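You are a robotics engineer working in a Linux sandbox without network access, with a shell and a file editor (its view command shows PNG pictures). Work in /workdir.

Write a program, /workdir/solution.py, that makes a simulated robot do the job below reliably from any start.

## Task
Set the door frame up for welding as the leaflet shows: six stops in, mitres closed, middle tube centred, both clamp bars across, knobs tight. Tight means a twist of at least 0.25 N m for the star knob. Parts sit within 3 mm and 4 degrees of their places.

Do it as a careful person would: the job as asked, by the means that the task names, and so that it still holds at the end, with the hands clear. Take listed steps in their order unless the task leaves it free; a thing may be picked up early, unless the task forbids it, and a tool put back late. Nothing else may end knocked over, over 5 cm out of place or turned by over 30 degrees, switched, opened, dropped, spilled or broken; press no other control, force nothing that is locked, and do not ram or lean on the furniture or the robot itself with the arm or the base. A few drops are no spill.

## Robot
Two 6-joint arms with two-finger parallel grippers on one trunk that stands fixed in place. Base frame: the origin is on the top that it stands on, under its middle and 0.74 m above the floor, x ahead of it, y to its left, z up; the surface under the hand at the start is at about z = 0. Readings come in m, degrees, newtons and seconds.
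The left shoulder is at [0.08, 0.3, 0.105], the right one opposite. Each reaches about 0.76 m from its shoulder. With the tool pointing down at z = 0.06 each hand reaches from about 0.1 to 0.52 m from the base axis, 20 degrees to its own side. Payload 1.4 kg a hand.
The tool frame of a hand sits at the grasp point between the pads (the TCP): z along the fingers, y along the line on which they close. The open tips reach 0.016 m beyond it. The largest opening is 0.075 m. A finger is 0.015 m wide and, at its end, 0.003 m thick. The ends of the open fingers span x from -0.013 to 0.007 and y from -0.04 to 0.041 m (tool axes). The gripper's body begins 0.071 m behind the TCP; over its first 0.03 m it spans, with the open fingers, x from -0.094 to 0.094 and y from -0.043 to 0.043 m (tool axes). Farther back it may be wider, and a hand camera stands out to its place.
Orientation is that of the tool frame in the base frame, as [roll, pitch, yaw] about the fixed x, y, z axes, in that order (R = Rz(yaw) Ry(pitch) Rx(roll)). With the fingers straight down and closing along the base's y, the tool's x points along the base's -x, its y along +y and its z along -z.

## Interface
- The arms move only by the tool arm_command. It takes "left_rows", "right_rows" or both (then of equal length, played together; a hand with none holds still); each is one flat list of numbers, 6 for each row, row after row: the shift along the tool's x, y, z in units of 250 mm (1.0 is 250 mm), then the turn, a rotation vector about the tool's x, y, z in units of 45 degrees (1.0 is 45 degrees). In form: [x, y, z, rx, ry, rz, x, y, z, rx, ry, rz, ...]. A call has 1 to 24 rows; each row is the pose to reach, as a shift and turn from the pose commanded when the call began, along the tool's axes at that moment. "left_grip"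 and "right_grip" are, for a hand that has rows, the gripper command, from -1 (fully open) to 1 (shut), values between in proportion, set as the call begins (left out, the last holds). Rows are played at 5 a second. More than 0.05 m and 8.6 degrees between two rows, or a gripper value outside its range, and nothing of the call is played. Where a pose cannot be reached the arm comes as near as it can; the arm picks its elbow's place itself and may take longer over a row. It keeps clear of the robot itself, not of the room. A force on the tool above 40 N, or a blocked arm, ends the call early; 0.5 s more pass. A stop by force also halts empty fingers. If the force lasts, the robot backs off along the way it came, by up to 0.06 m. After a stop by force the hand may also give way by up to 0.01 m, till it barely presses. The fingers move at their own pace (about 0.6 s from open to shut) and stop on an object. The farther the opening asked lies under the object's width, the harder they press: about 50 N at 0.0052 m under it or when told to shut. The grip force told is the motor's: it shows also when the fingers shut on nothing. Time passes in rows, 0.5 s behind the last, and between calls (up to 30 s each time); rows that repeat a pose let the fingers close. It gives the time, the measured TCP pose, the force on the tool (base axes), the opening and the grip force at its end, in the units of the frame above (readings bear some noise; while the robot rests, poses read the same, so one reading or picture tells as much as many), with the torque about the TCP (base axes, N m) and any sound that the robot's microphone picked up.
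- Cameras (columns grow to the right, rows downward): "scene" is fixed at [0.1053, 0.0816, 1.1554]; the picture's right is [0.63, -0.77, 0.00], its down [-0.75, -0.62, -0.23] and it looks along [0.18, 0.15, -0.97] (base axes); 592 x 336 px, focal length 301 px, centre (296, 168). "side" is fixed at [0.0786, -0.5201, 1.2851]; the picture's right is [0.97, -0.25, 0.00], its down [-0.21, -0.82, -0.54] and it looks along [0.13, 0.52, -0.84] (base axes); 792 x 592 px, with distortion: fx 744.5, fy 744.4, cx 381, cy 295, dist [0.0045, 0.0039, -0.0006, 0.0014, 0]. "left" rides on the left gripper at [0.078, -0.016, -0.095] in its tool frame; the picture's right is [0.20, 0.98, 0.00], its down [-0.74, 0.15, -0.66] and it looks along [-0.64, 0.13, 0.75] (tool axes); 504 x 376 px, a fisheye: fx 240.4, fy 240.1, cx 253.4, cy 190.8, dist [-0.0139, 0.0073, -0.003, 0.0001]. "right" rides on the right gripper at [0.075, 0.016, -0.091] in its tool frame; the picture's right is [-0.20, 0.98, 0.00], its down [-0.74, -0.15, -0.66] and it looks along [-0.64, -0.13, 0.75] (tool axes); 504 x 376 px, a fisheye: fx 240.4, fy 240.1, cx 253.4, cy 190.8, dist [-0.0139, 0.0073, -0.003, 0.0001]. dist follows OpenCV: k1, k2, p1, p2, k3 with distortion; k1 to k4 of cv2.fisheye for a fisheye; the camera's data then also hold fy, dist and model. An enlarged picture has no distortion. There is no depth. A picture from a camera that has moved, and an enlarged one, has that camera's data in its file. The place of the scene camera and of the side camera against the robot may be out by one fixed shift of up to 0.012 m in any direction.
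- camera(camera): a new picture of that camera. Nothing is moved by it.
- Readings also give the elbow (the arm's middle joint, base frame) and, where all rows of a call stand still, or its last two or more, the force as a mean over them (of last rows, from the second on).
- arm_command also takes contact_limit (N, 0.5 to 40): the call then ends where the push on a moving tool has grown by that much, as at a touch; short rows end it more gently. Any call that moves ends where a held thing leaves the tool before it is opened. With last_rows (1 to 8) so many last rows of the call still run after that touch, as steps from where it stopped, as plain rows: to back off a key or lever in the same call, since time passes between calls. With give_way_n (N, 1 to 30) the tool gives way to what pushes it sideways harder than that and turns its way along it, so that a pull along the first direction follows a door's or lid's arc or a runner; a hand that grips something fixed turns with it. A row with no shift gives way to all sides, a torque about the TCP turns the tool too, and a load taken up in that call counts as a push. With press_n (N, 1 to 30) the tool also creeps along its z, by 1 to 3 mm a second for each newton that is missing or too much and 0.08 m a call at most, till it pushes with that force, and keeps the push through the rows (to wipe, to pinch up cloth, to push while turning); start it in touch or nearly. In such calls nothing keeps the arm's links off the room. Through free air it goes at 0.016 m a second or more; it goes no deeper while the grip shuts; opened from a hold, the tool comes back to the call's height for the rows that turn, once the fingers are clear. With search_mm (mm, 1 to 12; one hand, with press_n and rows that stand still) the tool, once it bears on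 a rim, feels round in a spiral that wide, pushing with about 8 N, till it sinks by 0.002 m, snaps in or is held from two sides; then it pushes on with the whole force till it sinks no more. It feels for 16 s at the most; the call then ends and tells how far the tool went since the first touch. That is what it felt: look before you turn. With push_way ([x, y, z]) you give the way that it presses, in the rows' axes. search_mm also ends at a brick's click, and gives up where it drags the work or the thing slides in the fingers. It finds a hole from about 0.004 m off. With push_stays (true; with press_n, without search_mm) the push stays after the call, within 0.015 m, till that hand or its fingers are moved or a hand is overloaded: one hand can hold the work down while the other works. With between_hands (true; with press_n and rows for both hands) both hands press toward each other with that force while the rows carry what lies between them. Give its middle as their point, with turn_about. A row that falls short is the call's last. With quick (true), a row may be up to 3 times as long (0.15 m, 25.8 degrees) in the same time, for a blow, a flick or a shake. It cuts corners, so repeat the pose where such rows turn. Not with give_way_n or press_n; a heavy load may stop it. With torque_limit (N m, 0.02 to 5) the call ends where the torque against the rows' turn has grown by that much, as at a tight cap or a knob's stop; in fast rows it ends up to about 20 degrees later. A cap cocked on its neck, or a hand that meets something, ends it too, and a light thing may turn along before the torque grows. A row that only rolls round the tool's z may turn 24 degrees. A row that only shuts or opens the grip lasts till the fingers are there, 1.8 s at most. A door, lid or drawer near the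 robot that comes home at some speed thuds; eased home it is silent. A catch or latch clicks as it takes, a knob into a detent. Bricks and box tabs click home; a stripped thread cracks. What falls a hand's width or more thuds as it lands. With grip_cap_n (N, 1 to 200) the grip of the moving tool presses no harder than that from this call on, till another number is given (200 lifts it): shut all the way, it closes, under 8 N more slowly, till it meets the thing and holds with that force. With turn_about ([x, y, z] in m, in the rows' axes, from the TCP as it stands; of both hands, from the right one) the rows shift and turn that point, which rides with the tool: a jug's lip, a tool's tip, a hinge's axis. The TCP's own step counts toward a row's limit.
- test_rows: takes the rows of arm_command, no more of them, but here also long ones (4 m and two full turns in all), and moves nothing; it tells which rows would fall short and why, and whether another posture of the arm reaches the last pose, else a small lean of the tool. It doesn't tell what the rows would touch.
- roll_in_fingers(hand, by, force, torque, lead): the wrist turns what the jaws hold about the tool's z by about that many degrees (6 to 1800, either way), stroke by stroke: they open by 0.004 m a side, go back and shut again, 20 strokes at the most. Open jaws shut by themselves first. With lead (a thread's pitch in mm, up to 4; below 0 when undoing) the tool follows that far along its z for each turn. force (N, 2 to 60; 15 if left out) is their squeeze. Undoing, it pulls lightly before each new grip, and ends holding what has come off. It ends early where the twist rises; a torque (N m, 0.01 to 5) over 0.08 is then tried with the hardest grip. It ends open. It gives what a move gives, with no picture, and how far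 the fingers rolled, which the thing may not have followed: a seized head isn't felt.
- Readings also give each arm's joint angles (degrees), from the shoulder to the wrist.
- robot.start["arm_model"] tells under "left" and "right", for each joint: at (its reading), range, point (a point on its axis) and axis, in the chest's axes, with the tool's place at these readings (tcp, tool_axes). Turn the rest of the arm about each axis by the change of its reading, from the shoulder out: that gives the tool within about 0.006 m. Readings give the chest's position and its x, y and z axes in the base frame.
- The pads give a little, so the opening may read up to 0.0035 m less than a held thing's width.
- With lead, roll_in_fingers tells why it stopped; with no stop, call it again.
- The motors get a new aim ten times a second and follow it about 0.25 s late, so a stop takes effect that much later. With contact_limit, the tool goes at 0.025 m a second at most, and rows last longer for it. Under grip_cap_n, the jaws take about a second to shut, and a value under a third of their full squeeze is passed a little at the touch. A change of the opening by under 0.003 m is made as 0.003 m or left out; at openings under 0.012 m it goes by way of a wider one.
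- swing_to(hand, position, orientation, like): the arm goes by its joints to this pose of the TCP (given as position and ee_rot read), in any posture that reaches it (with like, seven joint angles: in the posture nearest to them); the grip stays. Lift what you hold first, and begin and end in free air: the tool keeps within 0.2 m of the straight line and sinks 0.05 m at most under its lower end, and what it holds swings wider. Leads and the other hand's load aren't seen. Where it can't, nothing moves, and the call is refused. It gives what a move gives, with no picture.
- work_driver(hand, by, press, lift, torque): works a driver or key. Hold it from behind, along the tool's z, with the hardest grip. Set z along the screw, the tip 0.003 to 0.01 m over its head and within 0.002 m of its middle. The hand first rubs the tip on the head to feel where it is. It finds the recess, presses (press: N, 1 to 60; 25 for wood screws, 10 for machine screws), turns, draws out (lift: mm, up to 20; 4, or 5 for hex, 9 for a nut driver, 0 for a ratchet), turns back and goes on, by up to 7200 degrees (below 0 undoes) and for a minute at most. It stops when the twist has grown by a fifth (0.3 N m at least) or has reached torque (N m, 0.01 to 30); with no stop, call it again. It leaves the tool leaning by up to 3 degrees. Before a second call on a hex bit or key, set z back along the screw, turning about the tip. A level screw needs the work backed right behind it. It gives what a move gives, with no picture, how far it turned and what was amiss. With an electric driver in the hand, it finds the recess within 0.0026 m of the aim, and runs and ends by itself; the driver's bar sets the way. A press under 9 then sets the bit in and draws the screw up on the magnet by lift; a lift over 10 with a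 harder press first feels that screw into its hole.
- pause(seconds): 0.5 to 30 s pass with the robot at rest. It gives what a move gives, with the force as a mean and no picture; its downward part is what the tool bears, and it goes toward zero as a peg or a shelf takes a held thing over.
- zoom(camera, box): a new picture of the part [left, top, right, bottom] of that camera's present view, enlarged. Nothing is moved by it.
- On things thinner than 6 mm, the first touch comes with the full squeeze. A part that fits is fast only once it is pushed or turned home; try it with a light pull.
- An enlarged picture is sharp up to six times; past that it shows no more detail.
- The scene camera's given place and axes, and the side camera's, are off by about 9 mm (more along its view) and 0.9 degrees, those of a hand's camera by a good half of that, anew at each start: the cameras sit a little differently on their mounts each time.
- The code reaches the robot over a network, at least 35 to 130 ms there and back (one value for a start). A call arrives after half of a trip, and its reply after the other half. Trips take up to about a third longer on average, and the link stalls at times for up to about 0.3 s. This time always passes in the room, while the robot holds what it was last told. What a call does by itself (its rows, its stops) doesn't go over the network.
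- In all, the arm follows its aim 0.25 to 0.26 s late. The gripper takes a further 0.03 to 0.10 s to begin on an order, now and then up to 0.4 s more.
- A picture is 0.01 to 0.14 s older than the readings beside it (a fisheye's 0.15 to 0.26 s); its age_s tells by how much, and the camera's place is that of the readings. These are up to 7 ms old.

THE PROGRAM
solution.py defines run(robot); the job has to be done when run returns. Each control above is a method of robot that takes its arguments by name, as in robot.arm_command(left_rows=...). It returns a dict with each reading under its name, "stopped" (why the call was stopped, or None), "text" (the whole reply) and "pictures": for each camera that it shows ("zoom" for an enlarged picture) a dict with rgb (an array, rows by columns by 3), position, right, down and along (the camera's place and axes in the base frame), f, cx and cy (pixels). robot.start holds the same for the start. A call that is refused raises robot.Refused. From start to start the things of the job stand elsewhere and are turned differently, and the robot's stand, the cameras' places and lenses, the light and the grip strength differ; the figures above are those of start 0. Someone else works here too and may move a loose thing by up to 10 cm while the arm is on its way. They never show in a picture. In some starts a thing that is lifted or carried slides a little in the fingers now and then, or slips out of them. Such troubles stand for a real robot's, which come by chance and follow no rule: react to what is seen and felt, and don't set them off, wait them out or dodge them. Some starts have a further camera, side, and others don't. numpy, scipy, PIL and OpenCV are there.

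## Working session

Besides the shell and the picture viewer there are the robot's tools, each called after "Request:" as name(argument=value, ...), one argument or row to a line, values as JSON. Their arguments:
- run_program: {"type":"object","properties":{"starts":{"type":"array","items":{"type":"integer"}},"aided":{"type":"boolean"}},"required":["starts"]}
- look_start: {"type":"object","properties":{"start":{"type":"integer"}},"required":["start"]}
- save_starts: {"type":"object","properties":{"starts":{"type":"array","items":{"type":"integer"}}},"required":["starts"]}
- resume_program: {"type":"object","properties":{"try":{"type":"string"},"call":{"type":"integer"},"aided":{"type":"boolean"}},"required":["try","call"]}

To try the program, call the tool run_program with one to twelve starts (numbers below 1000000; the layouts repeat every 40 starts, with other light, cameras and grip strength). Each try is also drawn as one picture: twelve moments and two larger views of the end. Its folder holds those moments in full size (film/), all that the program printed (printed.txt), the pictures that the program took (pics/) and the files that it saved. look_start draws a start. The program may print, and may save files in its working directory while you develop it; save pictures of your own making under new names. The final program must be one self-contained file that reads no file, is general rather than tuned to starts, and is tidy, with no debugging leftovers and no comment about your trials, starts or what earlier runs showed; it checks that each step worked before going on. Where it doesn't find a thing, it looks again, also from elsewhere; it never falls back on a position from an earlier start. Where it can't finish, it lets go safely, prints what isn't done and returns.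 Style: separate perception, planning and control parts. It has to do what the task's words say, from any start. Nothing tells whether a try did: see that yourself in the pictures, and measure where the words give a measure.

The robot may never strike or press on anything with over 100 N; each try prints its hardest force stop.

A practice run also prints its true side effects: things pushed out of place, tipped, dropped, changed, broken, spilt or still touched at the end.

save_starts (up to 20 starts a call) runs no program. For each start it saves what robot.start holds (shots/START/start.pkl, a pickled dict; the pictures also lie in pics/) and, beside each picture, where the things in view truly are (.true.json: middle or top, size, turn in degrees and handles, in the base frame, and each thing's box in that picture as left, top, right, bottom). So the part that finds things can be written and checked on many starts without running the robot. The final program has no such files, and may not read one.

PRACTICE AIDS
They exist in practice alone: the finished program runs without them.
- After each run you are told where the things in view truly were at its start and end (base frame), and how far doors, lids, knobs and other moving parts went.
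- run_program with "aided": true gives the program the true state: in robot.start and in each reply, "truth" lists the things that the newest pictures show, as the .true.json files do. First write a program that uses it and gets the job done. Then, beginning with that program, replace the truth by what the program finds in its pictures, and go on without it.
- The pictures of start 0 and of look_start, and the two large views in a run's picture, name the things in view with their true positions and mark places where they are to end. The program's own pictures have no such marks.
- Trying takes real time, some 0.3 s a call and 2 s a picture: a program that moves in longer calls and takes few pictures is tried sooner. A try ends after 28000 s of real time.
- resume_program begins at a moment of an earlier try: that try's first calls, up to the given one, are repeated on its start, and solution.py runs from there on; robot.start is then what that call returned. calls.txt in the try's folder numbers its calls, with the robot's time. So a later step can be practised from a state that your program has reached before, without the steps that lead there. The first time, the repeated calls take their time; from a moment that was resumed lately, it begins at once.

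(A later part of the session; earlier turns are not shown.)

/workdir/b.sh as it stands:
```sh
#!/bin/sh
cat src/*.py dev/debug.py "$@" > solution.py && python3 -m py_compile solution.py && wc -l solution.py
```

```bash
cd /workdir && cat src/60_job.py; cat dev/debug.py | head -120
```

```text
# ======================================================================================
# The job
# ======================================================================================

class DeadEnd(Trouble):
    """A thing is not found, or cannot be taken; only one more try is worth while."""


class Job:
    """Sets the frame up step by step; after each move, good or bad, it looks again and goes on from what it sees."""

    def __init__(self, robot):
        self.robot, self.world, self.camera, self.ready = robot, None, None, False
        self.arms = {hand: Arm(robot, hand) for hand in HANDS}
        self.models = {hand: arm.model for hand, arm in self.arms.items()}

    # ---- getting about

    def surroundings(self, arm):
        return Surroundings(self.world, self.models, arm.hand, arm.load)

    def travel(self, arm, q):
        """Takes one arm through the air to a posture, with the other one parked."""
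        for other in self.arms.values():
            if other is not arm and q is not PARKED:
                self.park(other)
        points = hand_shape(arm.hand, round(arm.width / MM)).skin[::4]
        if arm.load:
            points = np.r_[points, apply(arm.held, arm.load.shape.skin[::2])]
        arm.model.fix = np.eye(4)
        arm.follow(plan_path(self.surroundings(arm), arm.q, q, points))

    def hover_over(self, arm, tool):
        arm.model.fix = np.eye(4)
        q = arm.model.solve(raised(tool, HOVER))
        if not np.isfinite(q).all():
            raise Trouble('a place is out of reach')
        self.travel(arm, q)

    def park(self, arm):
        if not arm.parked:
            self.travel(arm, PARKED)
            arm.anchor()

    # ---- looking

    def get_ready(self):
        """Folds the arms away, finds the plate and what stands round it, and calibrates both arms on the plate."""
        for arm in self.arms.values():
            if not arm.parked:
                arm.anchor()
                arm.follow([TUCKED, np.r_[PARKED[0], TUCKED[1:]], PARKED])
        view = self.find_plate()
        view.camera = pose(self.camera_error()) @ view.camera
        self.world, self.camera.eye.camera = find_furniture(view), view.camera
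        for arm in self.arms.values():
            self.calibrate(arm)
        self.ready = True

    def find_plate(self):
        """Returns the view of a fixed camera that shows the plate."""
        for name in ('scene', 'scene', 'side'):
            if name in self.robot.start['pictures']:
                self.camera = FixedCamera(self.robot, name)
                view = self.camera.overview()
                self.world = find_furniture(view)
                if self.world:
                    return view
        raise DeadEnd('the plate was not found')

    def camera_error(self):
        """How far the plate lies from where the fixed camera puts it, by a hand that sees nearly all its holes."""
        plate = self.world.plate
        arm = min(self.arms.values(), key=lambda arm: norm(arm_foot(arm.hand) - plate.position))
        for q in sorted(calibration_postures(self.surroundings(arm), plate, 0.07, 0), key=lambda q: abs(q[5])):
            self.travel(arm, q)
            view = arm.look(apply(plate.pose, HOLES), 0.08)
            eye = view.eye
            if match_holes(view, plate.pose, 0.11) >= len(HOLES) - 2:
                return (eye - view.eye) * [1, 1, 0]
        return np.zeros(3)

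    def calibrate(self, arm):
        """Fits the arm's model to its camera's views of the plate from many postures."""
        world, sightings = self.world, []
        for attempt in range(3):
            for q in calibration_postures(self.surroundings(arm), world.plate, 0.035, attempt):
                self.travel(arm, q)
                view = arm.look(apply(world.plate.pose, HOLES), 0.015)
                if match_holes(view, world.plate.pose, 0.055) and align_on_plate([view], world, 3 * MM, 1)[1] > 0.4:
                    sightings.append((arm.q, view.camera))
            if len(sightings) >= 7 and calibrate(arm.model, sightings, arm.first_posture) < 1:
                return
        raise Trouble(f'the {arm.hand} hand does not see the plate well enough')

    def survey(self):
        for arm in self.arms.values():
            self.park(arm)
        update_parts(self.camera.overview(), self.world, trunks(self.models), self.camera.close_ups)

    def search(self, kind):
        """Looks over the table with the hands' cameras for a part that the fixed camera does not show."""
        world = self.world
        for arm, posture in itertools.product(self.arms.values(), SEARCH_POSTURES):
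            try:
                self.travel(arm, posture)
            except NoWay:
                continue
            flat = TableMap(arm.look(), world.table, 48)
            others = [arm.fingers, world.plate, *trunks(self.models, arm.hand)]
            found = find_parts(flat, world, kind, 1, others, lambda points: [arm.look(points, 0.02)], 0.52)
            if found:
                world.parts.append(found[0])
                return
        world.sought.add(kind)
        raise DeadEnd(f'a {kind.name} was not found')

    def sight_plate(self, arm, near):
        """Corrects the arm's model by what its camera sees of the plate round a pose."""
        if arm.load:
            arm.load.pose = arm.load_pose
        for radius, shift, swing, searches in ((0.085, 2.5 * MM, 0.5, 1), (0.13, 5 * MM, 1.2, 3)):
            view = arm.look(near[:3, 3] + at_height(ring(radius, 8), 0))
            fix, share = align_on_plate([view], self.world, shift, swing, [arm.fingers], searches)
            if share > 0.35:
                arm.model.fix = fix @ arm.model.fix
                return
        raise Trouble('the plate does not show')

    def sight_part(self, arm, part):
        """Finds a part under the hand again. One that lies on the table corrects the arm's model."""
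        if self.world.is_over_plate(part):
            self.sight_plate(arm, part.pose)
        view, others = arm.look(part.corners, 0.02), [arm.fingers, *self.world.bodies(part)]
        spread = [4 * MM, 4 * MM, 5 * MM, 6, 6, 4] if part.perched else [4 * MM, 4 * MM, 3 * MM, 0, 0, 3]
        found, share = fit_any_way(part, [view], spread, others, searches=3)
        if share < 0.4:
            self.world.dismiss(part)
            raise Trouble(f'a {part.kind.name} is not where it was seen')
        if part.kind.colour == 'steel':     # rounded edges can make a tube look farther off than it is
            sight = found[:3, 3] - view.eye
            found = pose(sight / sight[2] * max(part.bottom - Body(part.shape, found).bottom - 5 * MM, 0)) @ found
        shift = np.r_[(part.position - found[:3, 3])[:2], part.bottom - Body(part.shape, found).bottom]
        shift = pose(shift * (not part.perched))
        change = as_step(inverse(part.pose) @ shift @ found)
        arm.model.fix, part.pose = shift @ arm.model.fix, shift @ found
        if norm(change[:3]) > 6 * MM or norm(change[3:]) > 0.2:
            raise Trouble(f'a {part.kind.name} lies otherwise than it seemed')

    def sight_load(self, arm):
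        """Finds how the held part sits in the fingers, where it may have slid."""
        part = arm.load
        part.pose = arm.load_pose
        view, fits = arm.look(part.corners, 0.012), []
        for slide, swing in ((2.5 * MM, 2), (6 * MM, 8)):
            spread = [slide, 0.8 * MM, slide, 0.5, swing, 0.5]
            fits.append(fit_any_way(part, [view], spread, [arm.fingers], arm.tool[:3, :3], searches=3))
            if fits[0][1] > 0.55:
                break
        found, share = max(fits, key=lambda fit: fit[1])
        if share < 0.35 or found[:3, 1] @ part.pose[:3, 1] < 0.5:
            raise Trouble(f'the {part.kind.name} does not show in the fingers as it should')
        part.pose, arm.held = found, inverse(arm.tool) @ found

    # ---- picking up and putting down

    def come_down(self, arm, tool, slack):
        for height in (0.022, 0):
            arm.move_to(raised(tool, height))
            arm.settle(raised(tool, height), shift=slack, height=1.5 * MM + height, lean=1.2, spin=1, rounds=8)

    def pick_up(self, arm, hold):
        """Looks at a part from the hover, comes down round it and grips it."""
        part = hold.site.part
        twin = inverse(part.pose) @ hold.at
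        arm.set_opening(hold.opening, rows=1)
        self.hover_over(arm, hold.tool)
        self.sight_part(arm, part)
        part.pose = part.pose @ twin
        self.come_down(arm, part.pose @ hold.grasp, (hold.opening - hold.width) / 8)
        arm.grip(part, hold)

    def put_down(self, arm, hold):
        """Sets the load down on the table from the hover. A finger that is under it is drawn out, and it tips."""
        part, finger_under = arm.load, abs(hold.tool[2, 1]) > 0.7
        with contextlib.suppress(Trouble):
            self.sight_load(arm)
        arm.carry_to(raised(hold.at, 0.01))
        arm.settle_load(raised(hold.at, 0.01), shift=3 * MM, height=2 * MM, lean=1.2, spin=2, rounds=3)
        arm.carry_to(raised(hold.at, -4 * MM - BRINK_ROOM * finger_under), 3 * MM, free=False)
        arm.release(hold.opening, hold.at)
        if finger_under:
            self.world.parts.remove(part)
            arm.move_to(arm.tool @ pose(-0.03 * Z), 6 * MM, free=False)

    def carry(self, start, goal):
        """Takes a part to the table or into a seat; if that fails, back to where it came from."""
        arm = self.arms[start.hand]
        self.pick_up(arm, start)
        try:
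            arm.rise()
            self.hover_over(arm, goal.tool)
            if goal.site.seat:
                self.lower_into(arm, goal)
            else:
                self.put_down(arm, goal)
        except Trouble:
            self.world.failures.append((goal.hand, goal.tool))
            if arm.holding:
                retreat = plan_retreat(self.world, self.models, start)
                self.hover_over(arm, retreat.tool)
                self.put_down(arm, retreat)
            raise

    def rake(self, rake):
        """Pulls a part along the table with the shut fingers."""
        arm, shift = self.arms[rake.hand], (rake.end - rake.start)[:3, 3]
        arm.set_opening(0)
        self.hover_over(arm, rake.start)
        if unhidden(rake.part, [arm.look()], [arm.fingers]) > 0.6:
            self.sight_part(arm, rake.part)
        self.come_down(arm, rake.start, 2 * MM)
        arm.move_to(rake.end, 6 * MM, free=False)
        arm.move_to(pose(4 * MM * (Z - unit(shift))) @ rake.end, free=False)
        self.world.parts.remove(rake.part)

    # ---- seating

    def guide(self, arm, at, slack):
        """Settles the load at a pose over the plate by sight."""
        spin = np.degrees(0.4 * arm.load.kind.leeway / arm.load.shape.reach)
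        arm.settle_load(at, shift=slack, height=1.2 * MM, spin=spin, sight=lambda: self.sight_plate(arm, at))

    def sink(self, arm, seat):
        """Lowers the load into a seat stage by stage. Tells whether it got down, or landed on something."""
        kind = arm.load.kind
        for index, stage in enumerate(kind.stages):
            at = seat @ pose(stage)
            arm.carry_to(at, 4 * MM, free=index == 0)
            if index and arm.load_pose[2, 3] - max(at[2, 3], seat[2, 3]) > {STOP: 8, KNOB: 6}.get(kind, 3.2) * MM:
                return False
            if index == 0 or kind.slack < 4 * MM:
                self.guide(arm, at, kind.slack if index else 0.5 * MM)
        return True

    def lower_into(self, arm, hold):
        """Brings the load from the hover into its seat, trying a little to the sides if it lands on something."""
        name, seat = arm.load.kind.name, between_neighbours(self.world, arm.load, hold.at)
        for x, y in ((0, 0), (0, 0), (1.2, 0), (-1.2, 0), (0, 1.2), (0, -1.2), (2.4, 0), (-2.4, 0)):
            self.sight_load(arm)
            if (abs(as_step(arm.held @ hold.grasp)) > [0.015, 1, 0.007, 1, 0.2, 1]).any():
                raise Trouble(f'a {name} has slid too far in the fingers')
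            self.sight_plate(arm, hold.at)
            if self.sink(arm, seat @ pose([x * MM, y * MM, 0])):
                return
            arm.carry_to(raised(hold.at, HOVER))
        raise Trouble(f'a {name} does not go into its place')

    def grip_in_seat(self, start, goal):
        """Grips a part that lies about in its seat; the shutting fingers set it right sideways."""
        arm, part = self.arms[start.hand], start.site.part
        arm.set_opening(start.opening, rows=1)
        self.hover_over(arm, start.tool)
        self.sight_plate(arm, goal.at)
        self.come_down(arm, start.tool, (start.opening - start.width) / 8)
        part.pose = goal.at @ pose((inverse(goal.at) @ start.at)[0, 3] * X)
        arm.settle(part.pose @ start.grasp, shift=0.8 * MM, height=1.5 * MM, spin=0.3,
                   sight=lambda: self.sight_plate(arm, goal.at))
        arm.grip(part, start)

    def press_home(self, arm, hold):
        """Pushes a part that has been let go with one of the open fingers, so that it lines up on its stops."""
        tool, way = arm.tool, (hold.opening - hold.width) / 2 + hold.site.kind.press
        arm.move_to(pose(way * hold.at[:3, 1]) @ tool, 3 * MM, free=False)
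        arm.move_to(tool)

    def stroke(self, arm, axis, tool):
        """Turns the knob on by one stroke from a tool pose. Tells whether it is tight."""
        while True:
            try:
                arm.circle(axis, tool, KNOB_STROKE, free=False, torque_limit=0.55)
                stopped = False
            except Stopped:
                stopped = True
            if stopped or arm.twist > 0.3:
                arm.circle(axis, tool, arm.angle_about(axis, tool) + KNOB_PROBE, free=False)
                if arm.twist > 0.5:
                    return True
            if not stopped or arm.angle_about(axis, tool) > KNOB_STROKE - KNOB_PROBE:
                return False

    def screw_on(self, arm, hold):
        """Winds the held knob down its stud, stroke by stroke, until it is tight. Returns the last stroke's angle."""
        knob, tool = arm.load, raised(hold.at @ inverse(arm.held), 5 * MM * (not arm.load.seat))
        knob.seat = hold.site.seat
        for _ in range(28):
            if self.stroke(arm, hold.at, tool):
                self.world.tight.add(knob.seat)
                return arm.angle_about(hold.at, tool)
            arm.release(KNOB_OPENING, hold.at)
            tool = hold.tool
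            arm.circle(hold.at, tool, 0, step=7)
            arm.settle(tool, shift=1.5 * MM, height=1.5 * MM, lean=1, spin=3, rounds=4)
            arm.grip(knob, hold)
        knob.seat = None
        raise Trouble('a knob does not get tight')

    def move(self, start, goal):
        """Takes a part from one place to the next, or sets it right where it is."""
        arm, part, seat = self.arms[start.hand], start.site.part, goal.site.seat
        step = as_step(inverse(start.tool) @ goal.tool)
        if seat and part.kind is KNOB and part.seat:
            goal.site.part = part
            self.grip_in_seat(goal, goal)
        elif seat and (part.seat or part.kind is KNOB) and norm(step[:3]) < 7 * MM and norm(step[3:]) < 0.12:
            self.grip_in_seat(start, goal)
            self.guide(arm, goal.at @ pose(part.kind.stages[-1]), part.kind.slack)
        else:
            part.seat = None
            self.carry(start, goal)
        if seat:
            turned = self.screw_on(arm, goal) if part.kind is KNOB else 0
            arm.release(goal.opening, goal.at @ turn(Z, -turned))
            part.seat = seat
            self.world.settings[part.kind, seat] += 1
            if part.kind.press:
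                self.press_home(arm, goal)

    # ---- the whole

    def let_go(self):
        """Sets down what a hand still holds, opens it and lifts it clear."""
        for arm in self.arms.values():
            if arm.parked:
                continue
            with contextlib.suppress(Trouble):
                if arm.holding:
                    for _ in range(int(Body(arm.load.shape, arm.load_pose).bottom / 0.006) + 1):
                        aim = raised(arm.tool, -0.009)
                        arm.move_to(aim, free=False)
                        if arm.tool[2, 3] - aim[2, 3] > 0.006:
                            break
            with contextlib.suppress(Trouble):
                if arm.holding:
                    arm.release(arm.width + 0.014, arm.load_pose)
                elif arm.load:
                    self.world.parts.remove(arm.load)
                arm.load = None
                arm.rise()

    def step(self):
        """Looks, and does the next thing. Tells whether there was one."""
        if not self.ready:
            self.get_ready()
        self.survey()
        world, action = self.world, plan_next(self.world, self.models)
        if isinstance(action, Kind):
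            self.search(action)
        elif action:
            hand, tool = (action.hand, action.start) if isinstance(action, Rake) else (action[0].hand, action[0].tool)
            world.failures.append((hand, tool))
            if isinstance(action, Rake):
                self.rake(action)
            else:
                self.move(*action)
            world.failures.pop()
            self.arms[hand].rise()
        elif world.due:
            for part in world.loose(world.due):
                world.dismiss(part, doubts=2)
            raise DeadEnd(f'no hand can bring a {world.due.name} to its place')
        return bool(action)

    def work(self):
        """Goes on step by step until nothing is left to do, or the same thing has gone wrong too often."""
        troubles = collections.Counter()
        for _ in range(120):
            try:
                if not self.step():
                    break
            except Exception as trouble:    # whatever has gone wrong, the hands must let go safely
                print(f'Looking again: {trouble}.')
                self.let_go()
                troubles[str(trouble)] += 1
                if troubles[str(trouble)] >= (2 if isinstance(trouble, DeadEnd) else 8):
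                    break
        for arm in self.arms.values() if self.world else ():
            with contextlib.suppress(Trouble):
                self.park(arm)


def what_is_left(world):
    """What is not done, in words."""
    left = []
    for kind, _ in STEPS:
        left += [f'no {kind.name} at {name}' for name in world.open_seats(kind)]
        for part in world.of_kind(kind):
            if part.seat and kind is KNOB and part.seat not in world.tight:
                left.append(f'the knob on {part.seat} is not tight')
            elif part.seat and kind is not KNOB and world.misfit(part) > 3 * MM:
                left.append(f'the {kind.name} at {part.seat} is out of place')
    return left


def run(robot):
    job = Job(robot)
    job.work()
    left = what_is_left(job.world) if job.ready else ['the whole job']
    print('Not done: ' + '; '.join(left) + '.' if left else 'The door frame is set up.')
# ---- development hooks
import pickle, time, traceback, builtins
np.set_printoptions(linewidth=200, suppress=True, precision=2)
_LOG = open('log.txt', 'w'); _S = dict(n=0, depth=0, t=0., calls=0, job=None, ims=[], sheet=0)
def log(*a):
    builtins.print('%5.0f %4d' % (_S['t'], _S['calls']), ' ' * _S['depth'], *a, file=_LOG, flush=True)
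def print(*a):
    e = __import__('sys').exc_info()[1]
    if e is not None and not isinstance(e, Trouble): log(traceback.format_exc())
    log('PRINT', *a); builtins.print(*a); _S['prints'] = _S.get('prints', 0) + 1
    if _S['prints'] > _S.get('maxprints', 12): raise SystemExit
def _st(T):
    s = as_step(T); return np.r_[s[:3] * 1e3, np.degrees(s[3:])].round(1)
def _wrap(cls, name, before=None, after=None):
    f = getattr(cls, name)
    def g(self, *a, **k):
        if before: log(name, before(self, *a, **k))
        _S['depth'] += 1
        try: r = f(self, *a, **k)
        finally: _S['depth'] -= 1
        if after: log(name, '->', after(self, r, *a, **k))
        return r
    setattr(cls, name, g)
def _overlay(view, body, others, size=300):
    P = view.pixels(visible_marks(body, view, others)[0]); k = size / view.size.max()
    im = np.zeros((size, size, 3), np.uint8); r = cv2.resize(view.rgb[:, :, ::-1], None, fx=k, fy=k, interpolation=cv2.INTER_AREA); im[:r.shape[0], :r.shape[1]] = r[:size, :size]
    for p in (P + .5) * k - .5: cv2.circle(im, tuple((p * 16).round().astype(int).tolist()), 8, (0, 0, 255), -1, cv2.LINE_AA, 4)
    return im
def _flush():
    ims = _S['ims']
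    if not ims: return
    ims += [ims[0] * 0] * (-len(ims) % 5)
    cv2.imwrite('sheet%02d.jpg' % _S['sheet'], np.vstack([np.hstack(ims[i:i + 5]) for i in range(0, len(ims), 5)])); _S['sheet'] += 1; _S['ims'] = []
_fit = fit_body
def fit_body(body, views, spread, others=(), *a, **k):
    p, s = _fit(body, views, spread, others, *a, **k); _S['share'] = s
    if views[0].size.max() < 600 and _S.get('ready') and not _S.get('quiet'):
        name = getattr(getattr(body, 'kind', None), 'name', 'plate'); _S['n'] += 1
        log('fit#%d' % _S['n'], name, 'share %.2f' % s, 'moved', np.r_[(p[:3, 3] - body.position) * 1e3, _st(p @ inverse(body.pose))[3:]].round(1))
        im = _overlay(views[0], Body(body.shape, p), others); cv2.putText(im, '%d %.2f' % (_S['n'], s), (3, 14), 0, .5, (255, 0, 0), 2); _S['ims'].append(im)
        if len(_S['ims']) == 20: _flush()
    return p, s
def _take_after(self, reply, f=Arm._take):
    f(self, reply); _S['t'] = reply.get('time', 0); self.reply = reply
    for k in reply:
        if 'out of reach' in k: log('SHORT', k, reply[k])
    if reply.get('stopped'): log('STOPPED', reply['stopped'])
    for line in reply.get('text', '').split('\n'):
        if 'sound' in line or 'heard' in line: log('SOUND', line[:200])
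Arm._take = _take_after
def _err(arm, T): return 'err', np.r_[(arm.tool - T)[:3, 3] * 1e3, _st(arm.tool @ inverse(T))[3:]].round(1), 'F', arm.reply[arm.hand + '_force']
def _fmt(t): return ' '.join(map(str, t))
_wrap(Arm, 'move_to', after=lambda s, r, T, *a, **k: _fmt(_err(s, T)))
_wrap(Arm, 'settle', after=lambda s, r, T, *a, **k: _fmt((r, *_err(s, T))))
_wrap(Arm, 'set_opening', after=lambda s, r, o, *a, **k: '%.1f w %.1f' % (o * 1e3, s.width * 1e3))
def _h(s, h): return '%s %s %s at %s lean %d gap %d q %s' % (h.hand, h.site.kind.name, h.site.seat, (h.at[:3, 3] * 1e3).round(), angle_between(h.tool[:3, 2], -Z), round((h.opening - h.width) * 1e3), s.models[h.hand].solve(h.tool).round())
_wrap(Job, 'move', before=lambda s, a, b: _h(s, a) + ' ==> ' + _h(s, b))
_wrap(Job, 'sink', before=lambda *a: '', after=lambda s, r, *a: r)
def _parts(s, *a): return ' '.join('%s%s%s' % (p.kind.name.replace(' ', '')[:5], (p.position * 1e3).round().astype(int).tolist(), '+' if p.seat else '') for p in s.world.parts) + ' n=%d' % len(s.world.parts)
def _seated(s):
    out = []
    for p in s.world.parts:
        if p.seat and p.kind is not STOP:
            seat = s.world.seat_pose(p.kind, p.seat); T = p.pose @ p.kind.twins; T = T[(T[:, :3, 0] @ seat[:3, 0]).argmax()]
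            e = np.r_[(inverse(s.world.plate.pose) @ T)[:2, 3] * 1e3, _st(inverse(seat) @ T)[5]]
            out.append('%s(%.1f %.1f %.1f|%.1f)' % (p.kind.name[:3], *e, misfit(p.kind, p.pose, seat) * 1e3))
    return ' '.join(out)
def _loose(s): return ' '.join('%s%s' % (p.kind.name.replace(' ', '')[:5], (p.position * 1e3).round().astype(int).tolist()) for p in s.world.parts if not p.seat)
def _surveyed(s, r):
    now = _loose(s); before = _S.get('loose', ''); _S['loose'] = now
    new = ' '.join(x for x in now.replace(', ', ',').split() if x not in before.replace(', ', ',').split())
    _save(s)
    return 'n=%d new: %s seated: %s' % (len(s.world.parts), new, _seated(s))
_wrap(Job, 'survey', after=_surveyed)
_KINDS = {k.name: k for k, _ in STEPS}
def _save(job, extra=None):
    w = job.world; fix = lambda d: {k: v for k, v in d.items() if isinstance(v, (np.ndarray, float, int, str, type(None)))}
    st = dict(extra=extra, scene=job.camera.eye.camera, settings={(k.name, n): v for (k, n), v in w.settings.items()}, more=dict(tight=w.tight, failures=w.failures, empty_places=w.empty_places), table=w.table, furn={n: getattr(w, n) and getattr(w, n).pose for n in ('plate', 'rack', 'leaflet', 'wall')},
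              parts=[(p.kind.name, fix(vars(p))) for p in w.parts], pics={n: dict(v.picture, rgb=v.rgb.shape) for n, v in [('scene', job.camera.eye)] + [(h, a.eye) for h, a in job.arms.items()]},
              arms={h: (fix(vars(a)), fix(vars(a.model)), a.load and w.parts.index(a.load)) for h, a in job.arms.items()})
    pickle.dump(st, open('ck_%d.pkl' % _S['calls'], 'wb'))
def _restore(robot, blob, calls):
    import base64; st = pickle.loads(base64.b64decode(blob)); _S.update(calls=calls, ready=1)
    start = dict(robot.start); start['pictures'] = {n: dict(p, rgb=np.zeros(p['rgb'], np.uint8)) for n, p in st['pics'].items()}
    for h in HANDS:
        for k, v in (('_position', [.4, 0, .1]), ('_ee_rot', [180, 0, 180]), ('_width', 0), ('_ft_torque', [0, 0, 0]), ('_joint angles', [0] * 7)): start.setdefault(h + k, v)
    robot.start = start; job = Job(robot); job.ready = True; job.camera = FixedCamera(robot, 'scene'); job.camera.eye.camera = st['scene']; w = job.world = World(st['furn']['plate']); w.table = st['table']
    vars(w).update(st['more']); w.settings.update({(_KINDS[k], n): v for (k, n), v in st['settings'].items()})
    for n, shape in (('rack', RACK), ('leaflet', LEAFLET), ('wall', WALL)):
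        if st['furn'][n] is not None: setattr(w, n, Body(shape, st['furn'][n]))
    for name, d in st['parts']: w.parts.append(Part(_KINDS[name], d['pose'])); vars(w.parts[-1]).update(d)
    for h, (a, m, load) in st['arms'].items():
        arm = job.arms[h]; vars(arm).update(a); vars(arm.model).update(m); arm.load = None if load is None else w.parts[load]
    return job, st['extra']
_so = Job.screw_on
def _screw(self, arm, hold):
    _save(self, dict(hand=hold.hand, at=hold.at, grasp=hold.grasp, width=hold.width, opening=hold.opening)); log('screw_on', arm.q, _st(inverse(hold.at) @ arm.load_pose)); return _so(self, arm, hold)
Job.screw_on = _screw
_DATA = []
_pl = Arm._send
def _play(self, commands, **k):
    r0, c0 = self.read, self.command
    try: _pl(self, commands, **k)
    finally: _DATA.append((self.hand, self.load and self.load.kind.name, _S.get('in'), r0, c0, self.read, self.command, self.way.copy(), np.array(commands)[-3:]))
Arm._send = _play
def _tag(name):
    f = getattr(Arm, name)
    def g(self, *a, **k):
        _S['in'] = name + ('' if k.get('free', True) else '!')
        try: return f(self, *a, **k)
        finally: _S['in'] = None
    setattr(Arm, name, g)
_tag('follow'); _tag('nudge')
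_wrap(Job, 'get_ready', after=lambda s, r: (_S.update(ready=1), _fmt((s.world.plate.position, _parts(s))))[1])
_wrap(Job, 'stroke', after=lambda s, r, arm, axis, tool: _fmt((r, 'angle %.0f twist %.2f w %.1f' % (arm.angle_about(axis, tool), arm.twist, arm.width * 1e3))))
_wrap(Job, 'rake', before=lambda s, r: _fmt((r.hand, r.part.kind.name, (r.start[:3, 3] * 1e3).round(), (r.end[:3, 3] * 1e3).round())))
_wrap(Job, 'grip_in_seat', before=lambda *a: '')
_wrap(Job, 'camera_error', after=lambda s, r: r * 1e3)
_wrap(Arm, 'anchor', after=lambda s, r: _fmt((s.hand, s.command - s.read, s.reply.get('stopped'))))
def _permits(self, path, f=Arm.permits):
```

```bash
cd /workdir && ./b.sh
```

```text
2493 solution.py
```

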